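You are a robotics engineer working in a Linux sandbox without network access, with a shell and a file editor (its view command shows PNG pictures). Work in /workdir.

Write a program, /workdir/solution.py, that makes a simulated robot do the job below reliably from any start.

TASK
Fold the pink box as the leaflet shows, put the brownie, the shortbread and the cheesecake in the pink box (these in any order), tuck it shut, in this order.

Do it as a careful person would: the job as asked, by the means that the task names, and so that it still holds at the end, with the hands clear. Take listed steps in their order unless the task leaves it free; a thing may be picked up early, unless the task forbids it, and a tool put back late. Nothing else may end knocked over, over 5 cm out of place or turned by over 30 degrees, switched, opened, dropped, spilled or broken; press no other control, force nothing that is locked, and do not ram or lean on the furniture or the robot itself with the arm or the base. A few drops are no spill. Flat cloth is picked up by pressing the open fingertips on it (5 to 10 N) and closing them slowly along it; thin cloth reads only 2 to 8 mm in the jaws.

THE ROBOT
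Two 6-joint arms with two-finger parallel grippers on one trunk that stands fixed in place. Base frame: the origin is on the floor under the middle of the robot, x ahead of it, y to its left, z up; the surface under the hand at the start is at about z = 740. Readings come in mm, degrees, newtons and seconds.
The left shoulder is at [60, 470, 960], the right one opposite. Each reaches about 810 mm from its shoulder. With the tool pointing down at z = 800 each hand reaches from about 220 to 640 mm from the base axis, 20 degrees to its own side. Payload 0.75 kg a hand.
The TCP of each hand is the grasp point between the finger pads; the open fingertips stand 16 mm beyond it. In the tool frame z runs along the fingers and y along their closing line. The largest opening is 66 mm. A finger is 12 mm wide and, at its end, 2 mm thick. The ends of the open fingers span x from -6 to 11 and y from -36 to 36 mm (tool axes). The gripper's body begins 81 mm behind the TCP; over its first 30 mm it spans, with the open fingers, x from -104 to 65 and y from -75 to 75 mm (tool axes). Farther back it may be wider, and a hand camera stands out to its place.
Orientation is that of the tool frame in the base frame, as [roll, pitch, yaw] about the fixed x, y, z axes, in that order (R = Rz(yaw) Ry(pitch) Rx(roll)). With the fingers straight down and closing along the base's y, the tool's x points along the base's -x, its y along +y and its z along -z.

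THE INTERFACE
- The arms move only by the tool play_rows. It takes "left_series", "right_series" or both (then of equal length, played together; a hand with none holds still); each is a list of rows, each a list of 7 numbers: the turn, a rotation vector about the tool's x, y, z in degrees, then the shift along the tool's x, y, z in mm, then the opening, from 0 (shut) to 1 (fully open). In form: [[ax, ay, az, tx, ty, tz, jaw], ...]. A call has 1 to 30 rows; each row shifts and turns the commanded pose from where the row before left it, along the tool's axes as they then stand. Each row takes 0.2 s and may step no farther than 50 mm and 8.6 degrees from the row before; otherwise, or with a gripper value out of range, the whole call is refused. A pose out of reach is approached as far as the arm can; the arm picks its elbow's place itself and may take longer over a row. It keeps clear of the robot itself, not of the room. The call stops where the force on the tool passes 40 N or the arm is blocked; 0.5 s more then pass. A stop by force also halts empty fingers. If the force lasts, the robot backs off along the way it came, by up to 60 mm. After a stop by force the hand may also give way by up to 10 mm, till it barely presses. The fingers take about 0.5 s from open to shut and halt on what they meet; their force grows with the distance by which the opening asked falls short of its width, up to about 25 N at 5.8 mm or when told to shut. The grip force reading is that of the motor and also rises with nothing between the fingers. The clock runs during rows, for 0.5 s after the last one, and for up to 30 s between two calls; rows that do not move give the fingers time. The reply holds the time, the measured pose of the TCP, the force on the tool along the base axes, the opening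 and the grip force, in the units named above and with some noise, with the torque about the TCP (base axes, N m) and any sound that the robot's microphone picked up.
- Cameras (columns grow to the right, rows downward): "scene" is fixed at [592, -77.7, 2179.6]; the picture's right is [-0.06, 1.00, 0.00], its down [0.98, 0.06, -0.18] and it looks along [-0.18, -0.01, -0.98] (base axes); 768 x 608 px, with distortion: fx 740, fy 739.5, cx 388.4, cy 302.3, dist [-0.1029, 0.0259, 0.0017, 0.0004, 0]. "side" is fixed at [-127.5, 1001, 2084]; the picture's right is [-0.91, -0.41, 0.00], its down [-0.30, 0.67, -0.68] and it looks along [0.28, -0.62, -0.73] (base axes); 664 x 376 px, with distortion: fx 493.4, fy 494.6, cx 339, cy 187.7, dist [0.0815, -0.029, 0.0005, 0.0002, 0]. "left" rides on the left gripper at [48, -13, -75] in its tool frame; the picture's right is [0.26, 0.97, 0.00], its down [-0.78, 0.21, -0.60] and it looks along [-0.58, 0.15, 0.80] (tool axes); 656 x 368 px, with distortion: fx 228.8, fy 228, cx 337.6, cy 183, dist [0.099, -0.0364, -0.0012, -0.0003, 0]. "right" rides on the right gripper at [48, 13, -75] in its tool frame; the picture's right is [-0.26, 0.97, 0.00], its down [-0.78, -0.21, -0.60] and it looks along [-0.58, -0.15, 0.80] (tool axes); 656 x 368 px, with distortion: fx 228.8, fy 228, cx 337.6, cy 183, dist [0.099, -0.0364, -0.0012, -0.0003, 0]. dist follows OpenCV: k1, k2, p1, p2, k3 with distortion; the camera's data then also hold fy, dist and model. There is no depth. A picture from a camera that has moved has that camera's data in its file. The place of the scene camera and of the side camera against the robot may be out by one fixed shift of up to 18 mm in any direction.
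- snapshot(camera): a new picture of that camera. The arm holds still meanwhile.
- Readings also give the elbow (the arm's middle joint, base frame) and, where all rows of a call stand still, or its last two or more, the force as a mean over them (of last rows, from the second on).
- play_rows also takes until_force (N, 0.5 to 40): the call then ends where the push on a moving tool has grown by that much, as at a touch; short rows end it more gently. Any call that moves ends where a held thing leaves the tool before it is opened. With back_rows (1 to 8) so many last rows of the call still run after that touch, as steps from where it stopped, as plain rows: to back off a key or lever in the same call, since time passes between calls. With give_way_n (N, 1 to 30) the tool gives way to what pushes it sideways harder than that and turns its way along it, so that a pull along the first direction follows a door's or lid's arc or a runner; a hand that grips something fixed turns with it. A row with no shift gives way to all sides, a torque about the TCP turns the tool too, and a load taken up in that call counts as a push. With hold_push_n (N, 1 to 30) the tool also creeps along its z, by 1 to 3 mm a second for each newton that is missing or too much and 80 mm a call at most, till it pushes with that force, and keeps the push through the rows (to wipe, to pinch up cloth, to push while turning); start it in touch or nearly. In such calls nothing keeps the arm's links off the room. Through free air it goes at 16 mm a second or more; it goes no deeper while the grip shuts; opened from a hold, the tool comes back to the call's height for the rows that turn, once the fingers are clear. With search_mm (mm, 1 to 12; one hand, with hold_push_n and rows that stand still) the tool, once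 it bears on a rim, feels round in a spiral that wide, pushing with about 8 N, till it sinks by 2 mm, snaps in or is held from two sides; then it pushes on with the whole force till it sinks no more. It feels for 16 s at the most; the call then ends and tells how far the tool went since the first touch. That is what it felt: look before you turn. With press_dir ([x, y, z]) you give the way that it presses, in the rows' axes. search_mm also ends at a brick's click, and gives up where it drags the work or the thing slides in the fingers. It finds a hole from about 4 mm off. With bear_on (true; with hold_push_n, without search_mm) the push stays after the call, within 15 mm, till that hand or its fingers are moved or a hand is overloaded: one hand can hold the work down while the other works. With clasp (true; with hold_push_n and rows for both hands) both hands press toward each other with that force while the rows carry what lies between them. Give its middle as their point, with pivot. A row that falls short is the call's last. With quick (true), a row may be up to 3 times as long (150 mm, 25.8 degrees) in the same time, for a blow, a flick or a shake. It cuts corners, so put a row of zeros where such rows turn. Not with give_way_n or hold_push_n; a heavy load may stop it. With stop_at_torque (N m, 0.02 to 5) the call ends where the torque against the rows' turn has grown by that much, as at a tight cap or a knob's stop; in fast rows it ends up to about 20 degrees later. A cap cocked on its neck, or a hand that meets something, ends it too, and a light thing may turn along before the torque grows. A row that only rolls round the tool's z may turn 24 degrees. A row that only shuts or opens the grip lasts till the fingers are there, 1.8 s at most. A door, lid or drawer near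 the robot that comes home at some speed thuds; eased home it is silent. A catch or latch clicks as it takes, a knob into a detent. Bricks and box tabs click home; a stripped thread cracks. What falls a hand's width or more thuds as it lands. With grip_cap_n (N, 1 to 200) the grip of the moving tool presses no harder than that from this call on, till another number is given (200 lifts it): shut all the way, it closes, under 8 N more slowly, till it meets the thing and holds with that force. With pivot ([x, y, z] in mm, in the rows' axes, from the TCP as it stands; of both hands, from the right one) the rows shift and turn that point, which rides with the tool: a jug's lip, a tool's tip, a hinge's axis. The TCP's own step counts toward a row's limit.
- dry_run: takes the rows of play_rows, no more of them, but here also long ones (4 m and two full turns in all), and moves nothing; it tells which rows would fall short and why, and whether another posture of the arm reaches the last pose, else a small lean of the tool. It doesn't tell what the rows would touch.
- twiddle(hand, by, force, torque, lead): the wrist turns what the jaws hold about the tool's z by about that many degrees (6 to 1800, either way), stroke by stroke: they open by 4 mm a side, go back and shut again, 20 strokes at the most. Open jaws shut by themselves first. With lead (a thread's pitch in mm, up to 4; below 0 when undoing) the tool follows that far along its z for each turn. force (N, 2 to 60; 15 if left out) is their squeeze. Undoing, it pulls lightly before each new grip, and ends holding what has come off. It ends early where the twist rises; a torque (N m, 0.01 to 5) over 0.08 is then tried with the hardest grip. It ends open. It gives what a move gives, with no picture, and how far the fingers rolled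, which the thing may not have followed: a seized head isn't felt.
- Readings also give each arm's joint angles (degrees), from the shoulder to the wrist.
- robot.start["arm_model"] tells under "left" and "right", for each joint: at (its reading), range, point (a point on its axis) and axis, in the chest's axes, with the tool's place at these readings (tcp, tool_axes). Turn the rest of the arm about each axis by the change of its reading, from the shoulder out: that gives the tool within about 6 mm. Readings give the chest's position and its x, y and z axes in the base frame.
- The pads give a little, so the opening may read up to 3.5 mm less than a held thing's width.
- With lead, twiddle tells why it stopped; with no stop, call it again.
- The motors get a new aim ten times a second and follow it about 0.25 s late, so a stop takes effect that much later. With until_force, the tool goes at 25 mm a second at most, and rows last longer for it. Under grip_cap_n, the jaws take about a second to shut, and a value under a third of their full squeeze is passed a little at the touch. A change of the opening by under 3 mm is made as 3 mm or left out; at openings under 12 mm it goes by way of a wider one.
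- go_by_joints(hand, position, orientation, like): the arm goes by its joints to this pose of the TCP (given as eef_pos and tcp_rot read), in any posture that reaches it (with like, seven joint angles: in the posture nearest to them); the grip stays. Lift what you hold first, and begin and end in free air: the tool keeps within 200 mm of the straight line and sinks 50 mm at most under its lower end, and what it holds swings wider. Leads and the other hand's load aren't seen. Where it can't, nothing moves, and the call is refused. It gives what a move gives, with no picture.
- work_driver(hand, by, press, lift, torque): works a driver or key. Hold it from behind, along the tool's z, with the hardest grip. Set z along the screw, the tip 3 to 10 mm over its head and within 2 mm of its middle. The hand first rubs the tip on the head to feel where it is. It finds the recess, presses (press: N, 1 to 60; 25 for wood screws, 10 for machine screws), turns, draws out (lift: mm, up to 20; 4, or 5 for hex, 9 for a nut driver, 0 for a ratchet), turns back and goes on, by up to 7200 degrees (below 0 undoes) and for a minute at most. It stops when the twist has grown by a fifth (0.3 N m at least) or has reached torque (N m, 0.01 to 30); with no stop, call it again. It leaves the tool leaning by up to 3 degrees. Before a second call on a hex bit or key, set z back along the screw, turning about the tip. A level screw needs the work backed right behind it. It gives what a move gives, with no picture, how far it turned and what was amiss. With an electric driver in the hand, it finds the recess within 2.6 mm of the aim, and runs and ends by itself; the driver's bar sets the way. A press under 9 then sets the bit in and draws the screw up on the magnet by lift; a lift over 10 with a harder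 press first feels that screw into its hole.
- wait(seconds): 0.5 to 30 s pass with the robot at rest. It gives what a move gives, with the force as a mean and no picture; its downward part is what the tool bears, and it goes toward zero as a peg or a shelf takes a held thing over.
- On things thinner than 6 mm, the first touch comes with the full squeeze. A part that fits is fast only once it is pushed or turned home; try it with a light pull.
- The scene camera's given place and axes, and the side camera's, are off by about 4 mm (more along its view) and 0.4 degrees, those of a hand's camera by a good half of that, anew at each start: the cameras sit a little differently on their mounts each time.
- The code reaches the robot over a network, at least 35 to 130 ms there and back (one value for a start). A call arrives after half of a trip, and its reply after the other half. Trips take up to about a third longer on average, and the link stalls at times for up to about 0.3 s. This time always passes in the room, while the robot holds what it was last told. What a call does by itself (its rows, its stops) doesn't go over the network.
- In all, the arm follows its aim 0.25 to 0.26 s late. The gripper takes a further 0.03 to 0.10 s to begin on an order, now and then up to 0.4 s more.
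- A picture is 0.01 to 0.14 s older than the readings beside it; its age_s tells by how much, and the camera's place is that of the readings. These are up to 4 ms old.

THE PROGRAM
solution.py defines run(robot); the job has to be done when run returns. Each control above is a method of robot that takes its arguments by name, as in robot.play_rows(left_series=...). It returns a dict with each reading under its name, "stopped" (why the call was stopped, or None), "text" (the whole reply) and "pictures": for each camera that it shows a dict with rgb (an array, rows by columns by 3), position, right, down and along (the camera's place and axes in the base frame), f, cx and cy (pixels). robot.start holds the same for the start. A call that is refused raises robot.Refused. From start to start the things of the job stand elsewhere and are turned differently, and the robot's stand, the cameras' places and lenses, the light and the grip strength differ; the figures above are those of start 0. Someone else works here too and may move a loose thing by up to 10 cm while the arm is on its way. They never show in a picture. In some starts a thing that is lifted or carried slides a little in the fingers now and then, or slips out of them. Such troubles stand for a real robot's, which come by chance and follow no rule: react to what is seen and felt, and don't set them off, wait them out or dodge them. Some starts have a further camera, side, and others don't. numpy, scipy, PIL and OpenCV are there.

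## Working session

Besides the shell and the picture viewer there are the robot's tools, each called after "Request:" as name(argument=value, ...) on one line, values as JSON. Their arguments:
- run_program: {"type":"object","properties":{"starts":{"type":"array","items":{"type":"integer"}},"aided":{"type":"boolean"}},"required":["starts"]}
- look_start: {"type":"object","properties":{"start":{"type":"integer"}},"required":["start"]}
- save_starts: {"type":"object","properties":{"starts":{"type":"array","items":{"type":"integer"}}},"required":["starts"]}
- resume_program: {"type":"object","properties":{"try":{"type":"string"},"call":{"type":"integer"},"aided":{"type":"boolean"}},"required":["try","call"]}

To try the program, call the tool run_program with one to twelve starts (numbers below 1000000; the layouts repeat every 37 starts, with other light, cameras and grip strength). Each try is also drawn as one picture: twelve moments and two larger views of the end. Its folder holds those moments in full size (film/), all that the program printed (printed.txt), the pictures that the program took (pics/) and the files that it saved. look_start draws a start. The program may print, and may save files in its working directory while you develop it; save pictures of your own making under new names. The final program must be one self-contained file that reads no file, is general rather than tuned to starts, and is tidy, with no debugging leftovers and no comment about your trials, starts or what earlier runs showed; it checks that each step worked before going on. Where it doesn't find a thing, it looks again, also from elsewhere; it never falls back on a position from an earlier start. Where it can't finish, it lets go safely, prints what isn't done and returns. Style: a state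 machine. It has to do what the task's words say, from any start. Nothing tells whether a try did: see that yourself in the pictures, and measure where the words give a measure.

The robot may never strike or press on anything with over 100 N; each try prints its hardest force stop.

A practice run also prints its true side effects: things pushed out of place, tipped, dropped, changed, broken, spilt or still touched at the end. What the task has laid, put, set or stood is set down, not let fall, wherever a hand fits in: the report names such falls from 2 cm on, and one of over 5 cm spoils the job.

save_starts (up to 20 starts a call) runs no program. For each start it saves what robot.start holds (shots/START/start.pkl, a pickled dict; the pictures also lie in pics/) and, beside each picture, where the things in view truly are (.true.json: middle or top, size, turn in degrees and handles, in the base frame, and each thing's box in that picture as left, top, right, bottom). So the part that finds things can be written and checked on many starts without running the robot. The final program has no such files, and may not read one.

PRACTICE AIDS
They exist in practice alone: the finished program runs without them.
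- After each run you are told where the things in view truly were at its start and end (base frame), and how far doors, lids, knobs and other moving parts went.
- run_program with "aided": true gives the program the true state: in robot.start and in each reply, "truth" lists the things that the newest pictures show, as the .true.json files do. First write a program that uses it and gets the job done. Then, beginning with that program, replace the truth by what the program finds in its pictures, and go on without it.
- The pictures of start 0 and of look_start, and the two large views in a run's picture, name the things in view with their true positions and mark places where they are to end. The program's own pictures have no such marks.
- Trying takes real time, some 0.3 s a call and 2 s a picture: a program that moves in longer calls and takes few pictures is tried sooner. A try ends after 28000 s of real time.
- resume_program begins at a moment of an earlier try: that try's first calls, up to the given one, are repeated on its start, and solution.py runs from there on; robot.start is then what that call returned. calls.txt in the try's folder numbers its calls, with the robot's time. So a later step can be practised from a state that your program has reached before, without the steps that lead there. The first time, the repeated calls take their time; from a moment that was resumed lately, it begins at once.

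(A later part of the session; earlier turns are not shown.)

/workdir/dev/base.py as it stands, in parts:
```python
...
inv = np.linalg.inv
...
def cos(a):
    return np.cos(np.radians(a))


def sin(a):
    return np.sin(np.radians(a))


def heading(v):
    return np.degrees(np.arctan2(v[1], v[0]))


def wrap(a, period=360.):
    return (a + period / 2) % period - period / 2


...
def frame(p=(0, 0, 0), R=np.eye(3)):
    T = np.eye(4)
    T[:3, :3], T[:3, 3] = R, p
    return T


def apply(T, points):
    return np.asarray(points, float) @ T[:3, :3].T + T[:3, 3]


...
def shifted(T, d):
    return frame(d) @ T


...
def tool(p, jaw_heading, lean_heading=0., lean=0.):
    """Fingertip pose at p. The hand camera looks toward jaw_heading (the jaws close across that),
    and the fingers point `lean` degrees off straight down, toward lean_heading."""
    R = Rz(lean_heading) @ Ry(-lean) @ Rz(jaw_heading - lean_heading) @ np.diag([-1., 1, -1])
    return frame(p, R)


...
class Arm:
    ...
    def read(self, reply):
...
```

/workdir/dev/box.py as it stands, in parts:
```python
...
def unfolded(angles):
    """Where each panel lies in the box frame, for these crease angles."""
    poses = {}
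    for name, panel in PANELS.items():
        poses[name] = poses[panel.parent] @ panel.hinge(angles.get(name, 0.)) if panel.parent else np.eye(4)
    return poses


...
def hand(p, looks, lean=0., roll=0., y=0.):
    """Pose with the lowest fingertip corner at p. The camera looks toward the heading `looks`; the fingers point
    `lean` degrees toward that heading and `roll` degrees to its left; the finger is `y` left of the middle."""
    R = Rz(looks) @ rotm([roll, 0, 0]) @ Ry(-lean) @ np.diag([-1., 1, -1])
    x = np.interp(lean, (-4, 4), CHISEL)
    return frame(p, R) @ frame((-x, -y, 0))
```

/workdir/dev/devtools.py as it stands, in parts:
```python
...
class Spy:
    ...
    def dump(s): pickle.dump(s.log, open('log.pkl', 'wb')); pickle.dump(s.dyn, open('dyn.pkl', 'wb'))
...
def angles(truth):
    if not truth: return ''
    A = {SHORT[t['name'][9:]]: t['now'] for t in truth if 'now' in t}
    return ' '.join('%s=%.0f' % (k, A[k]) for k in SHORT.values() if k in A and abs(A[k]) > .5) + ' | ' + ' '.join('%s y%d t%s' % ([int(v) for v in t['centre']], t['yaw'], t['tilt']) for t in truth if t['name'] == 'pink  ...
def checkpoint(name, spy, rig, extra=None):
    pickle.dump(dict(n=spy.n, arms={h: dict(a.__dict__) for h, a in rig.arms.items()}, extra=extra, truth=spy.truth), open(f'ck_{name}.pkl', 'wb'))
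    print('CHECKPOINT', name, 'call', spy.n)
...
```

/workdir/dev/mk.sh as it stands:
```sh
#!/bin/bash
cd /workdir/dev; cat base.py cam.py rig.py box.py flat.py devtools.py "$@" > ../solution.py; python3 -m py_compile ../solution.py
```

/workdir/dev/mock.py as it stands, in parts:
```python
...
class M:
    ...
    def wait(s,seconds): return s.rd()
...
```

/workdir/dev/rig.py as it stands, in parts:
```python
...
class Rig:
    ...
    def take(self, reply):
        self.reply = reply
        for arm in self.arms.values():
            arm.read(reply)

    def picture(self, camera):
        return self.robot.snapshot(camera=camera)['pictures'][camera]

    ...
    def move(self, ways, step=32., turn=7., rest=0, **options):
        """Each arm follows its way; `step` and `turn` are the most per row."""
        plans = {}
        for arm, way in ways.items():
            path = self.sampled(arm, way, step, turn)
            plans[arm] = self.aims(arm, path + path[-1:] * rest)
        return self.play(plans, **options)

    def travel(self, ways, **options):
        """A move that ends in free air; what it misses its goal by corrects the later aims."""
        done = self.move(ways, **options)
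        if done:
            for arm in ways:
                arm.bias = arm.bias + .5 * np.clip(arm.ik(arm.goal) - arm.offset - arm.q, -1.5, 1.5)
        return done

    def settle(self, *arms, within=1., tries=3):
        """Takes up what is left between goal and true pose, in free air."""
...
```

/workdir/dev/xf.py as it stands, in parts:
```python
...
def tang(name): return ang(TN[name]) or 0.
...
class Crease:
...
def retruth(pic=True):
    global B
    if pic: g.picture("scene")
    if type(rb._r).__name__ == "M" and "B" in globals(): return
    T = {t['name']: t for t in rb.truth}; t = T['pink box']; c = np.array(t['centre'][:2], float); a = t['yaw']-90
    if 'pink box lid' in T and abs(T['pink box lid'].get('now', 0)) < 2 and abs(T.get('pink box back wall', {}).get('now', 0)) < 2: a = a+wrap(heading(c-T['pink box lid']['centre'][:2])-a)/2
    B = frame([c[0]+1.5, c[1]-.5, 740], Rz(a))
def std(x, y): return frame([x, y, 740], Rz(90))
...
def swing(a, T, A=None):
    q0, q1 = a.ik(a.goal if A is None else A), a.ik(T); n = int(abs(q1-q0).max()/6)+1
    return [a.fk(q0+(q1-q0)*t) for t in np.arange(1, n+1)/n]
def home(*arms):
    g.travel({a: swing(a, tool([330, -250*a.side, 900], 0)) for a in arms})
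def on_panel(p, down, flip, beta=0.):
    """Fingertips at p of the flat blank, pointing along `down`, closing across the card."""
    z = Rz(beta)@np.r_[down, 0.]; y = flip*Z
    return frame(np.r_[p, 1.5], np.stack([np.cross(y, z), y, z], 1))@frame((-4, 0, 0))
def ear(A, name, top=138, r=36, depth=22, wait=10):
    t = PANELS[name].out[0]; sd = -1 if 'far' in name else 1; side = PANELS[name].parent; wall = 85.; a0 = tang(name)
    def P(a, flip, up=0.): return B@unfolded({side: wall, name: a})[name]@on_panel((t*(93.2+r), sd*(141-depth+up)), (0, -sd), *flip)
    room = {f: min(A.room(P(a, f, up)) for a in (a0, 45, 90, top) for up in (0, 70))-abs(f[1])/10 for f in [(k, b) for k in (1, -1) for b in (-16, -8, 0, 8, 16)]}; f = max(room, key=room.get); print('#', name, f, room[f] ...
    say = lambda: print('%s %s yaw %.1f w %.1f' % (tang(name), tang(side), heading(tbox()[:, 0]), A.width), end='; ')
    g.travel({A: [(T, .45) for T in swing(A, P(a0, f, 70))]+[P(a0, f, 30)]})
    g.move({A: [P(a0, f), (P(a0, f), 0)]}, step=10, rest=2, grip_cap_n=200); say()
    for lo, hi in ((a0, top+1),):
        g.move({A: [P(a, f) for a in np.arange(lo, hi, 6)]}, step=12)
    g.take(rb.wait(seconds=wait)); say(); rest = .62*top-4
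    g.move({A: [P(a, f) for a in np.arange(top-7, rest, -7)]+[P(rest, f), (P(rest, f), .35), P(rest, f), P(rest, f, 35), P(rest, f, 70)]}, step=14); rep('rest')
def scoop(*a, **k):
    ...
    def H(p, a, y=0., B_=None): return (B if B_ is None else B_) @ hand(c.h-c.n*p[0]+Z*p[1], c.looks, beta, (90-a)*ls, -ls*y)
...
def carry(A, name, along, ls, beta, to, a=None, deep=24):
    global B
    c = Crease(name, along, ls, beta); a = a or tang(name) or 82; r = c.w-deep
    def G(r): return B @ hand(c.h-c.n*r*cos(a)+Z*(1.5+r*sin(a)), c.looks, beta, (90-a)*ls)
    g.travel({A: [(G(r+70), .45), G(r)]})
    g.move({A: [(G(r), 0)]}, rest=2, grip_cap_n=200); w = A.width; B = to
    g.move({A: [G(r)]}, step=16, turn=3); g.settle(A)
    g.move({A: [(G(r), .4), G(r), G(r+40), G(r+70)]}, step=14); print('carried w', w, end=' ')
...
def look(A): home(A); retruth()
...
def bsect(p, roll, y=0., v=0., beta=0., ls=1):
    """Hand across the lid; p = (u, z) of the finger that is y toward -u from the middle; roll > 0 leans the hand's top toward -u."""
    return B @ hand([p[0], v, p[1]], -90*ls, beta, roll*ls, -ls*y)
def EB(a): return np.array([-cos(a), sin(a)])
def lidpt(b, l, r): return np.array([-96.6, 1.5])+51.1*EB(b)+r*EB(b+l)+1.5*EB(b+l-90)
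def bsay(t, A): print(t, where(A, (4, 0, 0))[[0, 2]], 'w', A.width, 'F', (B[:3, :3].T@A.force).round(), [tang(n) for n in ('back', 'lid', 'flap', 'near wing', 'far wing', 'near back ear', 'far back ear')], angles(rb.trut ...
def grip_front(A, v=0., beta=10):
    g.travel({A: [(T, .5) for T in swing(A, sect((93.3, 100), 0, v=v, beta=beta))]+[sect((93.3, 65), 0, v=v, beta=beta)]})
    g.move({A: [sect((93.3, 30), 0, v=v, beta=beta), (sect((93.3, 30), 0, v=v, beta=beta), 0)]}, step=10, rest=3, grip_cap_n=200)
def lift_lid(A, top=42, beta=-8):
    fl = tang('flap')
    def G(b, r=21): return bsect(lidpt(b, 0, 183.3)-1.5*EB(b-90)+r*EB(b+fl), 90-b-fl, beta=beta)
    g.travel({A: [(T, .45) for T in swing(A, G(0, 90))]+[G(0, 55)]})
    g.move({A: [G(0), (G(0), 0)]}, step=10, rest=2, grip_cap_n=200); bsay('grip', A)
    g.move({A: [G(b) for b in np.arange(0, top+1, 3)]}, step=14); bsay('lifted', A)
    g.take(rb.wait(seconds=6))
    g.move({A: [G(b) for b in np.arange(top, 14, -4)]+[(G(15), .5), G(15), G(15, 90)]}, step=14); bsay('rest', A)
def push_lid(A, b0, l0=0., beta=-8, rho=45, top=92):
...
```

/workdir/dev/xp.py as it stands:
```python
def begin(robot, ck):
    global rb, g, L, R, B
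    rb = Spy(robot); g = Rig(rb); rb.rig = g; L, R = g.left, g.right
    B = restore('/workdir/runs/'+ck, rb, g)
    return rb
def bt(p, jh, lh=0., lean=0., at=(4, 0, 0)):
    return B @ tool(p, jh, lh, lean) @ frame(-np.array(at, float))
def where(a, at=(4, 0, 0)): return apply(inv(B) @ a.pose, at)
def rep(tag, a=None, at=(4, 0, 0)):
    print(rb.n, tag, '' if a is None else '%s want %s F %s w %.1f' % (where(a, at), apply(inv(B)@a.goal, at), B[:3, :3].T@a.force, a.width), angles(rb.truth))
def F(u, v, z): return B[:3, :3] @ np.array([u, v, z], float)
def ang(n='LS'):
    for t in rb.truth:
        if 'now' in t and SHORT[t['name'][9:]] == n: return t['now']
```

View /workdir/runs/059_start23/film.png

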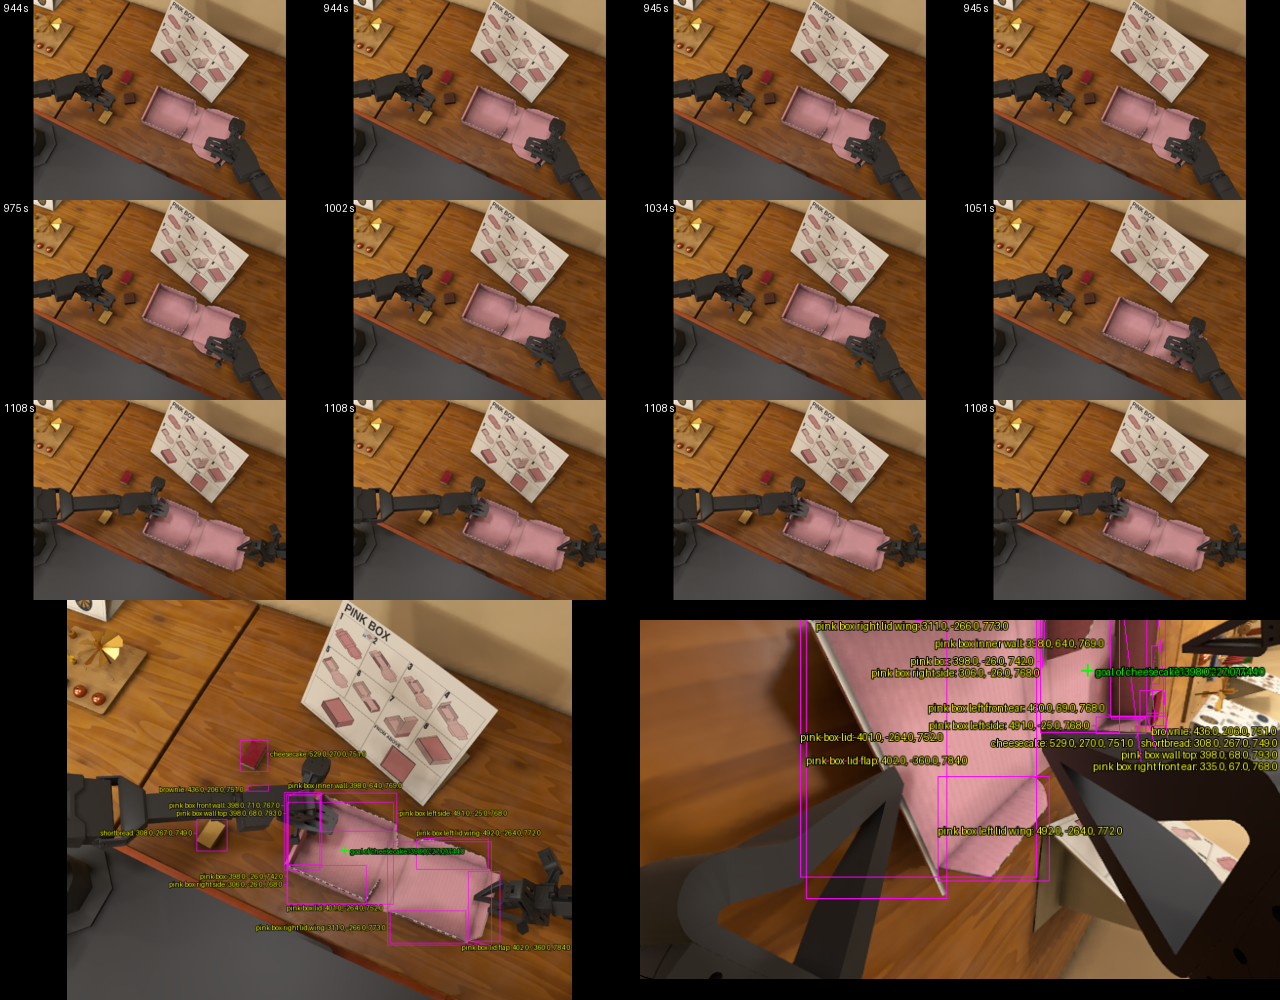

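```bash
cd /workdir; for r in 039 040 041 046 049 052 055 056 057; do echo == $r; grep -ho "\(LS=[0-9]* \)\?RS=[0-9]*.*|" runs/${r}_start23/printed.txt | uniq | head -8; done; ls runs/059_start23/pics; cat shots/23/pics/000_scene.true.json | python3 -c "
import json,sys
d=json.load(sys.stdin)
for t in d['things']: print({k:v for k,v in t.items() if k not in ('box',)})" | cut -c1-330
```

```text
== 039
LS=80 RS=81 lb=74 lf=80 rb=78 rf=79 |
LS=80 RS=81 lb=74 lf=80 rb=78 rf=78 |
LS=80 RS=80 lb=74 rb=78 LW=1 RW=1 |
== 040
LS=80 RS=81 lb=74 lf=80 rb=78 rf=79 |
LS=80 RS=81 lb=74 lf=80 rb=78 rf=78 |
LS=80 RS=80 lb=74 lf=80 rb=78 rf=78 |
LS=80 RS=80 lb=74 rb=78 LW=1 RW=1 |
== 041
LS=80 RS=81 lb=74 lf=80 rb=78 rf=78 |
LS=80 RS=80 lb=74 rb=78 LW=1 RW=1 |
== 046
LS=82 RS=81 lb=64 lf=77 rb=80 rf=82 |
LS=82 RS=81 lb=64 rb=80 LW=1 RW=1 |
LS=82 RS=83 lb=64 rb=79 LW=1 |
== 049
== 052
== 055
== 056
RS=89 lb=64 rb=79 rf=90 LW=79 RW=1 |
RS=89 lb=64 rb=79 rf=90 FL=83 LW=79 RW=1 |
RS=89 lb=64 rb=79 rf=90 FL=83 LW=79 RW=11 |
RS=89 lb=64 rb=79 rf=90 FL=82 LW=79 RW=14 |
== 057
RS=89 lb=64 rb=79 FL=83 LW=79 RW=13 |
425_scene.json
425_scene.png
426_scene.json
426_scene.png
437_scene.json
437_scene.png
446_scene.json
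446_scene.png
455_scene.json
455_scene.png
463_scene.json
463_scene.png
480_scene.json
480_scene.png
{'name': 'pink box', 'centre': [396.0, -62.0, 741.0], 'size': [183.0, 193.0, 3.0], 'yaw': 178.0, 'tilt': 0, 'foot_top_z': [740.0, 743.0]}
{'name': 'brownie', 'centre': [436.0, 206.0, 751.0], 'size': [50.0, 50.0, 22.0], 'yaw': -148.0, 'tilt': 0, 'foot_top_z': [740.0, 762.0]}
{'name': 'pink box inside', 'top': [396.0, -64.0, 743.0], 'size': [156.0, 156.0], 'yaw': 178.0}
{'name': 'shortbread', 'centre': [308.0, 267.0, 749.0], 'size': [65.0, 40.0, 19.0], 'yaw': -5.0, 'tilt': 0, 'foot_top_z': [740.0, 759.0]}
{'name': 'cheesecake', 'centre': [529.0, 270.0, 751.0], 'size': [65.0, 42.0, 23.0], 'yaw': 179.0, 'tilt': 0, 'foot_top_z': [740.0, 763.0]}
{'name': 'pink box right side', 'centre': [279.0, -57.0, 741.0], 'moves': 'turns', 'axis': [0.04, 1.0, 0.0], 'pivot': [305.0, -58.0, 741.0], 'now': 0.0, 'shut_open': [90.0, 0.0]}
{'name': 'pink box front wall', 'centre': [401.0, 60.0, 741.0], 'moves': 'turns', 'axis': [1.0, -0.04, 0.0], 'pivot': [400.0, 34.0, 741.0], 'now': -0.0, 'shut_open': [90.0, 0.0]}
{'name': 'pink box back wall', 'centre': [391.0, -184.0, 741.0], 'moves': 'turns', 'axis': [-1.0, 0.04, 0.0], 'pivot': [392.0, -159.0, 741.0], 'now': -0.0, 'shut_open': [90.0, 0.0]}
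{'name': 'pink box right front ear', 'centre': [284.0, 65.0, 741.0], 'handles': [[290.0, 87.0, 741.0]], 'moves': 'turns', 'axis': [1.0, -0.04, 0.0], 'pivot': [282.0, 36.0, 741.0], 'now': -0.0, 'shut_open': [90.0, 0.0]}
{'name': 'pink box right back ear', 'centre': [274.0, -179.0, 741.0], 'handles': [[278.0, -201.0, 741.0]], 'moves': 'turns', 'axis': [-1.0, 0.04, 0.0], 'pivot': [275.0, -151.0, 741.0], 'now': 0.0, 'shut_open': [90.0, 0.0]}
{'name': 'pink box wall top', 'centre': [402.0, 89.0, 741.0], 'moves': 'turns', 'axis': [1.0, -0.04, 0.0], 'pivot': [402.0, 85.0, 741.0], 'now': -0.0, 'shut_open': [90.0, 0.0]}
{'name': 'pink box left side', 'centre': [513.0, -67.0, 741.0], 'moves': 'turns', 'axis': [-0.04, -1.0, 0.0], 'pivot': [488.0, -66.0, 741.0], 'now': 0.0, 'shut_open': [90.0, 0.0]}
{'name': 'pink box inner wall', 'centre': [404.0, 117.0, 741.0], 'handles': [[404.0, 134.0, 741.0]], 'moves': 'turns', 'axis': [1.0, -0.04, 0.0], 'pivot': [403.0, 92.0, 741.0], 'now': 0.0, 'shut_open': [90.0, 0.0]}
{'name': 'pink box left front ear', 'centre': [518.0, 55.0, 741.0], 'handles': [[509.0, 78.0, 741.0]], 'moves': 'turns', 'axis': [1.0, -0.04, 0.0], 'pivot': [518.0, 26.0, 741.0], 'now': -0.0, 'shut_open': [90.0, 0.0]}
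{'name': 'pink box left back ear', 'centre': [508.0, -189.0, 741.0], 'handles': [[497.0, -210.0, 741.0]], 'moves': 'turns', 'axis': [-1.0, 0.04, 0.0], 'pivot': [510.0, -160.0, 741.0], 'now': 0.0, 'shut_open': [90.0, 0.0]}
{'name': 'pink box lid', 'centre': [386.0, -301.0, 741.0], 'moves': 'turns', 'axis': [-1.0, 0.04, 0.0], 'pivot': [390.0, -210.0, 741.0], 'now': 0.0, 'shut_open': [90.0, 0.0]}
```

```bash
cd /workdir; sed -i 's/wall = 85\./wall = tang(side) or 85./' dev/xf.py; cat > dev/f12.py <<'E'
def run(robot):
    global B
    begin(robot, '059_start23/ck_w.pkl')
    try:
        retruth()
        ear(R, 'far back ear'); look(R)
        ear(R, 'near back ear'); look(R)
        checkpoint('e', rb, g, B)
        grip_front(L)
        lift_lid(R); look(R); bsay('seen', R)
        checkpoint('l', rb, g, B)
    finally: rb.dump()
E
dev/mk.sh xp.py xf.py f12.py; python3 dev/mock.py
```

```text
mock ok
# far back ear (1, 0) 11.298602280493977
# near back ear (1, 0) 19.091653051966837
```

Request:
resume_program(try="059_start23", call=390, aided=true)

```text
start 23: the program ran to its end; ended at 1127 s after 24 calls; force stops 0; side effects: treat box front is still touched; treat box inner is still touched; picture: runs/060_start23/film.png
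truly, at the start (base frame, mm): pink box middle [396.0, -62.0, 741.0], turned 178.0 degrees; brownie middle [436.0, 206.0, 751.0], turned -148.0 degrees; pink box inside top [396.0, -64.0, 743.0], turned 178.0 degrees; shortbread middle [308.0, 267.0, 749.0], turned -5.0 degrees; cheesecake middle [529.0, 270.0, 751.0], turned 179.0 degrees; pink box right side middle [279.0, -57.0, 741.0], turned to 0.0 degrees (shut 90.0, open 0.0); pink box front wall middle [401.0, 60.0, 741.0], turned to -0.0 degrees (shut 90.0, open 0.0); pink box back wall middle [391.0, -184.0, 741.0], turned to -0.0 degrees (shut 90.0, open 0.0); pink box right front ear middle [284.0, 65.0, 741.0], turned to -0.0 degrees (shut 90.0, open 0.0); pink box right back ear middle [274.0, -179.0, 741.0], turned to 0.0 degrees (shut 90.0, open 0.0); pink box wall top middle [402.0, 89.0, 741.0], turned to -0.0 degrees (shut 90.0, open 0.0); pink box left side middle [513.0, -67.0, 741.0], turned to 0.0 degrees (shut 90.0, open 0.0); pink box inner wall middle [404.0, 117.0, 741.0], turned to 0.0 degrees (shut 90.0, open 0.0); pink box left front ear middle [518.0, 55.0, 741.0], turned to -0.0 degrees (shut 90.0, open 0.0); pink box left back ear middle [508.0, -189.0, 741.0], turned to 0.0 degrees (shut 90.0, open 0.0); pink box lid middle [386.0, -301.0, 741.0], turned to 0.0 degrees (shut 90.0, open 0.0)
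truly, at the end (base frame, mm): pink box middle [403.0, -16.0, 742.0], turned 175.0 degrees; brownie middle [436.0, 206.0, 751.0], turned -148.0 degrees; pink box inside top [403.0, -18.0, 744.0], turned 175.0 degrees; shortbread middle [308.0, 267.0, 749.0], turned -5.0 degrees; cheesecake middle [529.0, 270.0, 751.0], turned 179.0 degrees; pink box wall top middle [411.0, 77.0, 793.0], turned to 78.5 degrees (shut 90.0, open 0.0); pink box inner wall middle [411.0, 74.0, 769.0], turned to 101.9 degrees (shut 90.0, open 0.0); pink box front wall middle [411.0, 81.0, 767.0], turned to 89.8 degrees (shut 90.0, open 0.0); pink box left side middle [495.0, -24.0, 768.0], turned to 88.8 degrees (shut 90.0, open 0.0); pink box right side middle [311.0, -8.0, 768.0], turned to 88.9 degrees (shut 90.0, open 0.0); pink box right lid wing middle [293.0, -247.0, 773.0], turned to 83.1 degrees (shut 90.0, open 0.0); pink box lid flap middle [375.0, -346.0, 784.0], turned to 78.2 degrees (shut 90.0, open 0.0); pink box lid middle [383.0, -254.0, 752.0], turned to 8.0 degrees (shut 90.0, open 0.0); pink box left lid wing middle [473.0, -262.0, 773.0], turned to 79.0 degrees (shut 90.0, open 0.0); pink box right back ear middle [331.0, -108.0, 769.0], turned to 79.9 degrees (shut 90.0, open 0.0); pink box left back ear middle [458.0, -121.0, 769.0], turned to 75.8 degrees (shut 90.0, open 0.0)
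truly, parts that move: pink box right side turns from 90 (shut) to 0 (open) degrees: 0 at the start, 0 to 88.9 on the way, 88.9 at the end; pink box front wall turns from 90 (shut) to 0 (open) degrees: -0 at the start, -0 to 90.5 on the way, 89.8 at the end; pink box back wall turns from 90 (shut) to 0 (open) degrees: -0 at the start, -1.6 to 0.7 on the way, -0 at the end; pink box right front ear turns from 90 (shut) to 0 (open) degrees: -0 at the start, -0 to -0 on the way, -0 at the end; pink box right back ear turns from 90 (shut) to 0 (open) degrees: 0 at the start, 0 to 132.3 on the way, 79.9 at the end; pink box wall top turns from 90 (shut) to 0 (open) degrees: -0 at the start, -0 to 80.3 on the way, 78.5 at the end; pink box left side turns from 90 (shut) to 0 (open) degrees: 0 at the start, 0 to 88.9 on the way, 88.8 at the end; pink box inner wall turns from 90 (shut) to 0 (open) degrees: 0 at the start, 0 to 101.9 on the way, 101.9 at the end
# far back ear (1, 0) 11.298602280493977
63.8 88.7 yaw 90.0 w 1.9; 130.1 88.7 yaw 85.0 w 1.9; 396 rest  FW=90 WT=80 IW=99 LS=89 RS=89 lb=75 rb=79 LW=79 RW=83 | [407, -15, 742] y174 t0
# near back ear (1, 0) 19.90762984835381
78.9 88.7 yaw 84.0 w 1.8; 132.3 88.8 yaw 85.0 w 1.8; 403 rest  FW=90 WT=80 IW=99 LS=89 RS=89 lb=75 rb=80 LW=79 RW=83 | [400, -13, 742] y174 t0
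CHECKPOINT e call 405
grip [-335.3   21.4] w 1.8 F [-4.  4.  2.] [0.0, 0.0, 82.2, 83.1, 79.1, 79.9, 75.4]  [400, -15, 742] y174 t0;
lifted [-260.8  174.4] w 1.8 F [-5.  6. -2.] [0.0, 31.3, 76.9, 83.1, 79.1, 79.9, 75.6]  [403, -16, 745] y175 t2;
rest [-311.4  151.1] w 32.8 F [-1. -1. -4.] [0.0, 8.0, 78.2, 83.1, 79.0, 79.9, 75.8]  [403, -16, 742] y175 t0;
seen [-238.8  157.8] w 32.8 F [ 4. -4.  1.] [0.0, 8.0, 78.2, 83.1, 79.0, 79.9, 75.8]  [403, -16, 742] y175 t0;
CHECKPOINT l call 414
```

```bash
cd /workdir; cat >> dev/xf.py <<'E'
def tback():
    T = {t['name']: t for t in rb.truth}
    if 'pink box back wall' in T: return T['pink box back wall']['now']
    if 'pink box lid' in T:
        p = np.array(T['pink box lid']['pivot'])-T['pink box']['centre']; return round(float(np.degrees(np.arcsin(np.clip(p[2]/51.1, -1, 1)))))
def bsay(t, A): print(t, where(A, (4, 0, 0))[[0, 2]], 'w', A.width, 'F', (B[:3, :3].T@A.force).round(), tback(), [tang(n) for n in ('lid', 'flap', 'near wing', 'far wing', 'near back ear', 'far back ear')], angles(rb.truth).split('|')[1], end=';\n')
def raise_back(A, H, top=58, beta=-8, lean=10, jaw=.9):
    fl = tang('flap')
    def G(b, r=21): return bsect(lidpt(b, 0, 183.3)-1.5*EB(b-90)+r*EB(b+fl), 90-b-fl, beta=beta)
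    P = lambda u, z: B@hand([u, 0, z], 180, lean)
    g.travel({A: [(T, .45) for T in swing(A, G(0, 90))]+[G(0, 55)], H: [(T, jaw) for T in swing(H, P(-145, 90))]})
    g.move({A: [G(0), (G(0), 0)]}, step=10, rest=2, grip_cap_n=200); bsay('grip', A)
    g.move({H: [P(-145, 9), P(-92, 9), P(-92, 4), (P(-92, 3), jaw, (0, 0, -15))]}, step=8, rest=2); bsay('ears', H)
    for lo, hi in ((0, 30), (30, top+1)):
        g.move({A: [(G(b), 0, F(-2*cos(b)+sin(b), 0, 2*sin(b)+cos(b))) for b in np.arange(lo, hi, 3)]}, step=14); bsay('lifted', A)
    g.take(rb.wait(seconds=10)); bsay('held', A)
    g.move({H: [H.goal, P(-92, 10), P(-84, 55), P(-60, 100)]}, step=10); bsay('out', H)
    r = .62*top-4
    g.move({A: [G(b) for b in np.arange(top, r, -4)]+[(G(r), .5), G(r), G(r, 90)]}, step=14); bsay('rest', A)
E
cat > dev/f13.py <<'E'
def run(robot):
    global B
    begin(robot, '060_start23/ck_e.pkl')
    try:
        retruth()
        carry(R, 'near side', -40, -1, 0, std(370, 40)); look(R)
        checkpoint('c', rb, g, B)
        raise_back(R, L); home(L); look(R); bsay('seen', R)
        checkpoint('l', rb, g, B)
    finally: rb.dump()
E
dev/mk.sh xp.py xf.py f13.py; python3 dev/mock.py
```

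```text
Traceback (most recent call last):
  File "/workdir/dev/mock.py", line 30, in <module>
    with contextlib.redirect_stdout(f): runpy.run_path('/workdir/solution.py')['run'](M())
                                        ~~~~~~~~~~~~~~~~~~~~~~~~~~~~~~~~~~~~~~~~~~~~~^^^^^
  File "/workdir/solution.py", line 768, in run
    raise_back(R, L); home(L); look(R); bsay('seen', R)
    ~~~~~~~~~~^^^^^^
  File "/workdir/solution.py", line 752, in raise_back
    g.travel({A: [(T, .45) for T in swing(A, G(0, 90))]+[G(0, 55)], H: [(T, jaw) for T in swing(H, P(-145, 90))]})
                                                                                          ~~~~~^^^^^^^^^^^^^^^^
  File "/workdir/solution.py", line 588, in swing
    q0, q1 = a.ik(a.goal if A is None else A), a.ik(T); n = int(abs(q1-q0).max()/6)+1
                                                                    ~~^~~
TypeError: unsupported operand type(s) for -: 'NoneType' and 'float'
```

```bash
cd /workdir; sed -i 's/std(370, 40)/std(355, 55)/; s/raise_back(R, L)/raise_back(R, L, lean=14)/' dev/f13.py; dev/mk.sh xp.py xf.py f13.py; python3 dev/mock.py
```

```text
Traceback (most recent call last):
  File "/workdir/dev/mock.py", line 30, in <module>
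    with contextlib.redirect_stdout(f): runpy.run_path('/workdir/solution.py')['run'](M())
                                        ~~~~~~~~~~~~~~~~~~~~~~~~~~~~~~~~~~~~~~~~~~~~~^^^^^
  File "/workdir/solution.py", line 768, in run
    raise_back(R, L, lean=14); home(L); look(R); bsay('seen', R)
    ~~~~~~~~~~^^^^^^^^^^^^^^^
  File "/workdir/solution.py", line 756, in raise_back
    g.move({A: [(G(b), 0, F(-2*cos(b)+sin(b), 0, 2*sin(b)+cos(b))) for b in np.arange(lo, hi, 3)]}, step=14); bsay('lifted', A)
    ~~~~~~^^^^^^^^^^^^^^^^^^^^^^^^^^^^^^^^^^^^^^^^^^^^^^^^^^^^^^^^^^^^^^^^^^^^^^^^^^^^^^^^^^^^^^^^^^^^^^^^^^
  File "/workdir/solution.py", line 297, in move
    plans[arm] = self.aims(arm, path + path[-1:] * rest)
                 ~~~~~~~~~^^^^^^^^^^^^^^^^^^^^^^^^^^^^^^
  File "/workdir/solution.py", line 242, in aims
    raise Trouble('the %s arm cannot reach %s' % (arm.name, np.round(T[:3, 3])))
<run_path>.Trouble: the right arm cannot reach [ 353. -164.  946.]
```

```bash
cd /workdir; cat >> dev/xf.py <<'E'
def raise_back(A, H, top=66, tilt=28, lean=10, jaw=.9):
    w = tang('near wing')
    def G(b, up=0., f=None): return B@unfolded({'back': b, 'near wing': w})['near wing']@on_panel((-250, 108+up), (0, -1), f or flip, tilt)
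    room = {f: min(A.room(G(b, up, f)) for b in (0, 30, top) for up in (0, 60)) for f in (1, -1)}; flip = max(room, key=room.get); print('#', room, (inv(B)@G(0))[:3, 2])
    P = lambda u, z: B@hand([u, 0, z], 180, lean)
    g.travel({A: [(T, .45) for T in swing(A, G(0, 80))]+[G(0, 40)], H: [(T, jaw) for T in swing(H, P(-145, 90))]})
    g.move({A: [G(0), (G(0), 0)]}, step=10, rest=2, grip_cap_n=200); bsay('grip', A)
    g.move({H: [P(-145, 9), P(-92, 9), P(-92, 4), (P(-92, 3), jaw, (0, 0, -15))]}, step=8, rest=2); bsay('ears', H)
    for lo, hi in ((0, 30), (30, top+1)):
        g.move({A: [(G(b), 0, F(-2*cos(b)+sin(b), 0, 2*sin(b)+cos(b))) for b in np.arange(lo, hi, 3)]}, step=14); bsay('lifted', A)
    g.take(rb.wait(seconds=10)); bsay('held', A)
    g.move({H: [H.goal, P(-92, 10), P(-84, 55), P(-40, 80)]}, step=10); bsay('out', H)
    r = .62*top-4
    g.move({A: [G(b) for b in np.arange(top, r, -4)]+[(G(r), .5), G(r), G(r, 60)]}, step=14); bsay('rest', A)
E
dev/mk.sh xp.py xf.py f13.py; python3 dev/mock.py
```

```text
mock ok
# {1: -99.0, -1: -99.0} [ 0.5 -0.1 -0.9]
```

```bash
cd /workdir; sed -i "s/room = {f: min(A.room(G(b, up, f)) for b in (0, 30, top) for up in (0, 60)) for f in (1, -1)}/room = {f: min(A.room(G(b, 0, f)) for b in (0, 30, top)) for f in (1, -1)}/" dev/xf.py; dev/mk.sh xp.py xf.py f13.py; python3 dev/mock.py
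```

```text
mock ok
# {1: np.float64(4.048319843236364), -1: np.float64(3.6935268234230136)} [ 0.5 -0.1 -0.9]
```

```bash
cd /workdir; sed -i "s/raise_back(R, L, lean=14)/raise_back(R, L, lean=14, top=63)/; " dev/f13.py; sed -i "s/flip = max(room, key=room.get); print('#', room, (inv/flip = -1; print('#', room, (inv/" dev/xf.py; dev/mk.sh xp.py xf.py f13.py; python3 dev/mock.py
```

```text
mock ok
# {1: np.float64(4.048319843236364), -1: np.float64(3.6935268234230136)} [ 0.5 -0.1 -0.9]
```

Request:
resume_program(try="060_start23", call=405, aided=true)

```text
start 23: the program ran to its end; ended at 1163 s after 21 calls; force stops 0; side effects: none; picture: runs/061_start23/film.png
truly, at the start (base frame, mm): pink box middle [396.0, -62.0, 741.0], turned 178.0 degrees; brownie middle [436.0, 206.0, 751.0], turned -148.0 degrees; pink box inside top [396.0, -64.0, 743.0], turned 178.0 degrees; shortbread middle [308.0, 267.0, 749.0], turned -5.0 degrees; cheesecake middle [529.0, 270.0, 751.0], turned 179.0 degrees; pink box right side middle [279.0, -57.0, 741.0], turned to 0.0 degrees (shut 90.0, open 0.0); pink box front wall middle [401.0, 60.0, 741.0], turned to -0.0 degrees (shut 90.0, open 0.0); pink box back wall middle [391.0, -184.0, 741.0], turned to -0.0 degrees (shut 90.0, open 0.0); pink box right front ear middle [284.0, 65.0, 741.0], turned to -0.0 degrees (shut 90.0, open 0.0); pink box right back ear middle [274.0, -179.0, 741.0], turned to 0.0 degrees (shut 90.0, open 0.0); pink box wall top middle [402.0, 89.0, 741.0], turned to -0.0 degrees (shut 90.0, open 0.0); pink box left side middle [513.0, -67.0, 741.0], turned to 0.0 degrees (shut 90.0, open 0.0); pink box inner wall middle [404.0, 117.0, 741.0], turned to 0.0 degrees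 (shut 90.0, open 0.0); pink box left front ear middle [518.0, 55.0, 741.0], turned to -0.0 degrees (shut 90.0, open 0.0); pink box left back ear middle [508.0, -189.0, 741.0], turned to 0.0 degrees (shut 90.0, open 0.0); pink box lid middle [386.0, -301.0, 741.0], turned to 0.0 degrees (shut 90.0, open 0.0)
truly, at the end (base frame, mm): pink box middle [352.0, 55.0, 741.0], turned -180.0 degrees; brownie middle [436.0, 206.0, 751.0], turned -148.0 degrees; pink box inside top [352.0, 53.0, 743.0], turned -180.0 degrees; shortbread middle [308.0, 267.0, 749.0], turned -5.0 degrees; cheesecake middle [529.0, 270.0, 751.0], turned 179.0 degrees; pink box lid flap middle [355.0, -264.0, 825.0], turned to 82.4 degrees (shut 90.0, open 0.0); pink box right lid wing middle [264.0, -178.0, 800.0], turned to 82.1 degrees (shut 90.0, open 0.0); pink box lid middle [354.0, -179.0, 780.0], turned to -1.6 degrees (shut 90.0, open 0.0); pink box wall top middle [351.0, 149.0, 793.0], turned to 79.8 degrees (shut 90.0, open 0.0); pink box front wall middle [351.0, 152.0, 767.0], turned to 89.5 degrees (shut 90.0, open 0.0); pink box left lid wing middle [445.0, -176.0, 800.0], turned to 79.0 degrees (shut 90.0, open 0.0); pink box inner wall middle [351.0, 145.0, 769.0], turned to 99.2 degrees (shut 90.0, open 0.0); pink box back wall middle [353.0, -66.0, 749.0], turned to 16.7 degrees (shut 90.0, open 0.0); pink box right side middle [260.0, 54.0, 767.0], turned to 88.8 degrees (shut 90.0, open 0.0); pink box right back ear middle [289.0, -43.0, 768.0], turned to 80.0 degrees (shut 90.0, open 0.0); pink box left back ear middle [417.0, -44.0, 768.0], turned to 77.6 degrees (shut 90.0, open 0.0)
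truly, parts that move: pink box right side turns from 90 (shut) to 0 (open) degrees: 0 at the start, 0 to 89 on the way, 88.8 at the end; pink box front wall turns from 90 (shut) to 0 (open) degrees: -0 at the start, -0 to 89.5 on the way, 89.5 at the end; pink box back wall turns from 90 (shut) to 0 (open) degrees: -0 at the start, -1.6 to 55.2 on the way, 16.7 at the end; pink box right front ear turns from 90 (shut) to 0 (open) degrees: -0 at the start, -0 to -0 on the way, -0 at the end; pink box right back ear turns from 90 (shut) to 0 (open) degrees: 0 at the start, 0 to 132.3 on the way, 80 at the end; pink box wall top turns from 90 (shut) to 0 (open) degrees: -0 at the start, -0 to 80.2 on the way, 79.8 at the end; pink box left side turns from 90 (shut) to 0 (open) degrees: 0 at the start, 0 to 88.9 on the way, 88.8 at the end; pink box inner wall turns from 90 (shut) to 0 (open) degrees: 0 at the start, 0 to 99.2 on the way, 99.2 at the end
carried w 1.8 CHECKPOINT c call 415
# {1: np.float64(4.194171227713776), -1: np.float64(3.8528785596552826)} [ 0.5 -0.1 -0.9]
grip [-247.2   22.4] w 1.8 F [-1.  2.  3.] -0.0 [-0.1, 82.5, 82.4, 79.0, 79.9, 75.4]  [349, 58, 742] y-179 t0;
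ears [-98.    4.6] w 58.4 F [-1.  2. 14.] 0.2 [0.0, 82.4, 82.5, 79.0, 119.7, 115.6]  [348, 59, 741] y-179 t0;
lifted [-225.3   87.9] w 1.9 F [-1. -0. -7.] 23.7 [4.9, 82.4, 82.4, 79.0, 120.9, 115.8]  [346, 56, 741] y-178 t0;
lifted [-153.9  142.4] w 1.9 F [-15.   4.  -6.] 54.5 [10.5, 82.4, 83.7, 79.0, 126.5, 123.0]  [352, 54, 742] y-179 t0;
held [-153.   142.5] w 1.8 F [-11.   2.  -5.] 55.2 [9.7, 82.4, 83.5, 79.0, 126.6, 123.1]  [354, 54, 741] y-179 t0;
out [-45.1  79.3] w 58.7 F [-7. -4. -2.] 53.5 [10.1, 82.4, 81.7, 79.0, 86.5, 86.5]  [353, 59, 743] y180 t1;
rest [-177.4  156.5] w 32.8 F [-6.  3. -1.] 16.7 [-1.6, 0.0, 82.1, 0.0, 80.0, 77.6]  [352, 55, 741] y-180 t0;
seen [-302.5  163. ] w 32.8 F [ 3. -5.  0.] 16.7 [-1.6, 82.4, 82.1, 79.0, 80.0, 0.0]  [352, 55, 741] y-180 t0;
CHECKPOINT l call 426
```

```bash
cd /workdir; cat >> dev/xf.py <<'E'
def raise_back(A, H, top=45, tilt=25, lean=10, jaw=.9):
    w = tang('near wing')
    def G(b, up=0., f=-1): return B@unfolded({'back': b, 'near wing': w})['near wing']@on_panel((-250, 108+up), (0, -1), f, tilt)
    P = lambda u, z: B@hand([u, 0, z], 180, lean)
    g.travel({A: [(T, .45) for T in swing(A, G(0, 80))]+[G(0, 40)], H: [(T, jaw) for T in swing(H, P(-145, 90))]})
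    g.move({A: [G(0), (G(0), 0)]}, step=10, rest=2, grip_cap_n=200); bsay('grip', A)
    g.move({H: [P(-145, 9), P(-90, 9), P(-90, 4), (P(-90, 3), jaw, (0, 0, -15))]}, step=8, rest=2); bsay('ears', H)
    g.move({A: [(G(b), 0, F(-2*cos(b)+sin(b), 0, 2*sin(b)+cos(b))) for b in np.arange(0, top+1, 3)]}, step=14); bsay('lifted', A)
    g.take(rb.wait(seconds=8)); r = 14
    g.move({A: [G(b) for b in np.arange(top, r, -4)]+[(G(r), .5), G(r), G(r, 80)]}, step=14); g.picture('scene'); bsay('rest', A)
    tip, S = push_lid(A, tback()+tang('lid'), top=76)
    g.take(rb.wait(seconds=10)); bsay('held', A)
    g.move({A: [S(tip(b)) for b in np.arange(72, 24, -4)]+[S(tip(24)+(-35, 0))]}, step=14)
    g.move({H: [H.goal, P(-90, 10), P(-84, 55), P(-40, 90)]}, step=10); g.picture('scene'); bsay('out', A)
    grip_front(H)
    tip, S = push_lid(A, tback()+tang('lid'), top=98)
    g.take(rb.wait(seconds=10)); bsay('held', A)
    g.move({A: [S(tip(b)) for b in np.arange(94, 36, -4)]+[S(tip(36)+(-35, 0))]}, step=14)
    g.move({H: [(H.goal, .5), H.goal, H.goal, shifted(H.goal, [0, 0, 70])]}, step=14); g.picture('scene'); bsay('free', A)
def tcake(name): return [t for t in rb.truth if t['name'] == name][0]
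def load(A, name, uv, cap=4.5):
    t = tcake(name); c = np.r_[t['centre'][:2], 744.]; out = heading(c-A.shoulder); w = t['size'][1]
    yaw = out+wrap(t['yaw']-out, 90 if name == 'brownie' else 180)
    T = lambda z: tool(c+z*Z, yaw)@frame((-4, 0, 0))
    g.travel({A: [(P, 1.) for P in swing(A, T(80))]+[T(35)]}); g.settle(A)
    g.move({A: [T(0)]}, step=10); g.move({A: [(T(0), 0)]}, rest=6, grip_cap_n=cap); print(name, 'w', A.width, g.reply[A.name+'_gripper_force'], end='; ')
    D = lambda z: B@tool([*uv, 7+z], 270)@frame((-4, 0, 0))
    g.move({A: [T(20), T(90)]+swing(A, D(90), T(90))+[D(25)]}, step=20); print('w', A.width, end='; ')
    g.move({A: [D(1), (D(0), 0, (0, 0, -1))]}, step=6); j = (A.width+8)/66
    g.move({A: [(D(0), j), D(0), D(0), D(20), D(90)]}, step=12); g.picture('scene'); print(apply(inv(B), tcake(name)['centre']))
E
cat > dev/f14.py <<'E'
def run(robot):
    global B
    begin(robot, '061_start23/ck_c.pkl')
    try:
        retruth()
        raise_back(R, L, lean=14); home(L); retruth()
        checkpoint('l', rb, g, B)
        load(L, 'cheesecake', (-38, -38)); load(L, 'shortbread', (-38, 38)); load(L, 'brownie', (27, 0))
        home(L); retruth(); bsay('loaded', R)
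        checkpoint('k', rb, g, B)
    finally: rb.dump()
E
dev/mk.sh xp.py xf.py f14.py; python3 dev/mock.py
```

```text
mock ok
```

Request:
resume_program(try="061_start23", call=415, aided=true)

```text
start 23: the program ran to its end; ended at 1283 s after 58 calls; force stops 0; side effects: none; picture: runs/062_start23/film.png
truly, at the start (base frame, mm): pink box middle [396.0, -62.0, 741.0], turned 178.0 degrees; brownie middle [436.0, 206.0, 751.0], turned -148.0 degrees; pink box inside top [396.0, -64.0, 743.0], turned 178.0 degrees; shortbread middle [308.0, 267.0, 749.0], turned -5.0 degrees; cheesecake middle [529.0, 270.0, 751.0], turned 179.0 degrees; pink box right side middle [279.0, -57.0, 741.0], turned to 0.0 degrees (shut 90.0, open 0.0); pink box front wall middle [401.0, 60.0, 741.0], turned to -0.0 degrees (shut 90.0, open 0.0); pink box back wall middle [391.0, -184.0, 741.0], turned to -0.0 degrees (shut 90.0, open 0.0); pink box right front ear middle [284.0, 65.0, 741.0], turned to -0.0 degrees (shut 90.0, open 0.0); pink box right back ear middle [274.0, -179.0, 741.0], turned to 0.0 degrees (shut 90.0, open 0.0); pink box wall top middle [402.0, 89.0, 741.0], turned to -0.0 degrees (shut 90.0, open 0.0); pink box left side middle [513.0, -67.0, 741.0], turned to 0.0 degrees (shut 90.0, open 0.0); pink box inner wall middle [404.0, 117.0, 741.0], turned to 0.0 degrees (shut 90.0, open 0.0); pink box left front ear middle [518.0, 55.0, 741.0], turned to -0.0 degrees (shut 90.0, open 0.0); pink box left back ear middle [508.0, -189.0, 741.0], turned to 0.0 degrees (shut 90.0, open 0.0); pink box lid middle [386.0, -301.0, 741.0], turned to 0.0 degrees (shut 90.0, open 0.0)
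truly, at the end (base frame, mm): pink box middle [347.0, 59.0, 741.0], turned -177.0 degrees; brownie middle [347.0, 92.0, 754.0], turned -88.0 degrees; pink box inside top [347.0, 57.0, 743.0], turned -177.0 degrees; shortbread middle [312.0, 24.0, 752.0], turned 3.0 degrees; cheesecake middle [389.0, 28.0, 754.0], turned -178.0 degrees; pink box lid flap middle [361.0, -245.0, 857.0], turned to 76.2 degrees (shut 90.0, open 0.0); pink box lid middle [358.0, -169.0, 794.0], turned to 17.1 degrees (shut 90.0, open 0.0); pink box right lid wing middle [268.0, -167.0, 813.0], turned to 82.6 degrees (shut 90.0, open 0.0); pink box left lid wing middle [448.0, -159.0, 813.0], turned to 78.9 degrees (shut 90.0, open 0.0); pink box wall top middle [343.0, 152.0, 793.0], turned to 76.0 degrees (shut 90.0, open 0.0); pink box front wall middle [343.0, 155.0, 767.0], turned to 89.6 degrees (shut 90.0, open 0.0); pink box inner wall middle [343.0, 148.0, 769.0], turned to 102.9 degrees (shut 90.0, open 0.0); pink box right front ear middle [280.0, 149.0, 768.0], turned to 89.6 degrees (shut 90.0, open 0.0); pink box back wall middle [353.0, -63.0, 746.0], turned to 10.7 degrees (shut 90.0, open 0.0); pink box right back ear middle [288.0, -43.0, 768.0], turned to 79.8 degrees (shut 90.0, open 0.0); pink box left back ear middle [416.0, -38.0, 768.0], turned to 77.1 degrees (shut 90.0, open 0.0)
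truly, parts that move: pink box right side turns from 90 (shut) to 0 (open) degrees: 0 at the start, 0 to 89 on the way, 88.6 at the end; pink box front wall turns from 90 (shut) to 0 (open) degrees: -0 at the start, -0 to 89.9 on the way, 89.6 at the end; pink box back wall turns from 90 (shut) to 0 (open) degrees: -0 at the start, -0.2 to 40 on the way, 10.7 at the end; pink box right front ear turns from 90 (shut) to 0 (open) degrees: -0 at the start, -0 to 89.6 on the way, 89.6 at the end; pink box right back ear turns from 90 (shut) to 0 (open) degrees: 0 at the start, 0 to 127.3 on the way, 79.8 at the end; pink box wall top turns from 90 (shut) to 0 (open) degrees: -0 at the start, -0 to 80.1 on the way, 76 at the end; pink box left side turns from 90 (shut) to 0 (open) degrees: 0 at the start, 0 to 88.9 on the way, 88.6 at the end; pink box inner wall turns from 90 (shut) to 0 (open) degrees: 0 at the start, 0 to 102.9 on the way, 102.9 at the end
grip [-248.9   21.2] w 1.8 F [-1.  2.  2.] -0.0 [0.0, 82.5, 82.4, 79.0, 79.9, 75.4]  [349, 58, 742] y-179 t0;
ears [-96.2   4.6] w 58.4 F [-1.  2. 14.] 0.2 [-0.1, 82.5, 82.5, 79.0, 120.1, 118.0]  [348, 59, 741] y-179 t0;
lifted [-195.1  119.9] w 1.8 F [-5.  2. -5.] 38.7 [7.5, 82.4, 83.3, 79.0, 120.7, 117.9]  [347, 57, 741] y-178 t0;
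rest [-220.4  135.2] w 32.8 F [-0. -1. -4.] 13.1 [-1.3, 82.4, 82.7, 79.0, 122.8, 121.2]  [348, 57, 741] y-179 t0;
under [-290.3   46.3] w 65.8 F [-2.  4.  2.] 13.1 [-1.4, 82.4, 82.7, 79.0, 122.8, 121.2]  [348, 57, 741] y-179 t0;
up [-204.1  196.1] w 65.9 F [-0.  1. -5.] 40.0 [17.1, 82.4, 82.6, 79.0, 122.9, 121.2]  [348, 57, 741] y-179 t0;
up [-157.4  215.9] w 65.9 F [-20.   6.  -7.] 37.6 [36.7, 82.4, 82.6, 79.0, 126.5, 127.0]  [357, 60, 741] y-176 t0;
held [-155.9  215.7] w 66.1 F [-17.   2.  -7.] 36.9 [37.8, 82.4, 82.6, 79.0, 127.0, 127.5]  [359, 60, 741] y-176 t0;
out [-307.4  105.8] w 65.8 F [ 1. -1.  2.] 12.7 [13.8, 78.0, 82.6, 79.0, 80.0, 77.2]  [349, 65, 742] y-176 t0;
under [-272.4  109. ] w 65.8 F [-2.  4.  2.] 12.9 [14.3, 78.0, 82.6, 78.9, 0.0, 0.0]  [348, 60, 741] y-176 t0;
up [-201.1  197.9] w 65.9 F [-1.  1. -4.] 22 [41.5, 78.0, 82.6, 78.9, 0.0, 78.0]  [348, 60, 743] y-176 t1;
up [-50.2 236. ] w 65.8 F [-6.  4. -0.] 9.8 [0.0, 0.0, 82.6, 78.9, 80.0, 77.2]  [347, 60, 741] y-177 t0;
held [-48.2 236.9] w 65.8 F [-2.  3. -1.] 9.8 [0.0, 0.0, 82.6, 78.9, 80.0, 77.2]  [347, 60, 741] y-177 t0;
free [-284.7  149.4] w 65.8 F [ 2. -4. -1.] 9 [14.2, 76.2, 82.6, 78.9, 0.0, 77.2]  [347, 61, 741] y-177 t0;
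CHECKPOINT l call 444
cheesecake w 34.7 5.6; w 34.7; [-32.6 -38.8  14. ]
shortbread w 33.6 4.5; w 33.4; [-32.5  38.3  12. ]
brownie w 42.2 4.4; w 42.2; [31.5 -0.2 14. ]
loaded [-287.   150.5] w 65.8 F [ 0.  1. -0.] 10.7 [17.1, 76.2, 82.6, 78.9, 79.8, 77.1]  [347, 59, 741] y-177 t0;
CHECKPOINT k call 473
```

```bash
cd /workdir; python3 - <<'E'
s=open('dev/xf.py').read()
s=s.replace("g.take(rb.wait(seconds=wait)); say(); rest = .62*top-4\n    g.move({A: [P(a, f)","[g.take(rb.wait(seconds=min(wait, 30))) for _ in range(max(1, wait//30))]; say(); rest = .62*top-4\n    g.move({A: [P(a, f)")
open('dev/xf.py','w').write(s)
E
cat > dev/f15.py <<'E'
def run(robot):
    global B
    begin(robot, '060_start23/ck_e.pkl')
    try:
        retruth(); grip_front(L)
        for w in (10, 30, 120):
            ear(R, 'near back ear', top=150, wait=w); look(R)
        g.take(rb.wait(seconds=30)); rep('30')
        g.take(rb.wait(seconds=30)); rep('60')
    finally: rb.dump()
E
dev/mk.sh xp.py xf.py f15.py; python3 dev/mock.py
```

```text
mock ok
# near back ear (1, 0) 19.812339851195276
# near back ear (1, 0) 19.812339851195276
# near back ear (1, 0) 19.812339851195276
```

```bash
cd /workdir; sed -i 's/grip_front(L)/grip_front(L, v=-40)/' dev/f15.py; dev/mk.sh xp.py xf.py f15.py; python3 dev/mock.py
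```

```text
mock ok
# near back ear (1, 0) 19.812339851195276
# near back ear (1, 0) 19.812339851195276
# near back ear (1, 0) 19.812339851195276
```

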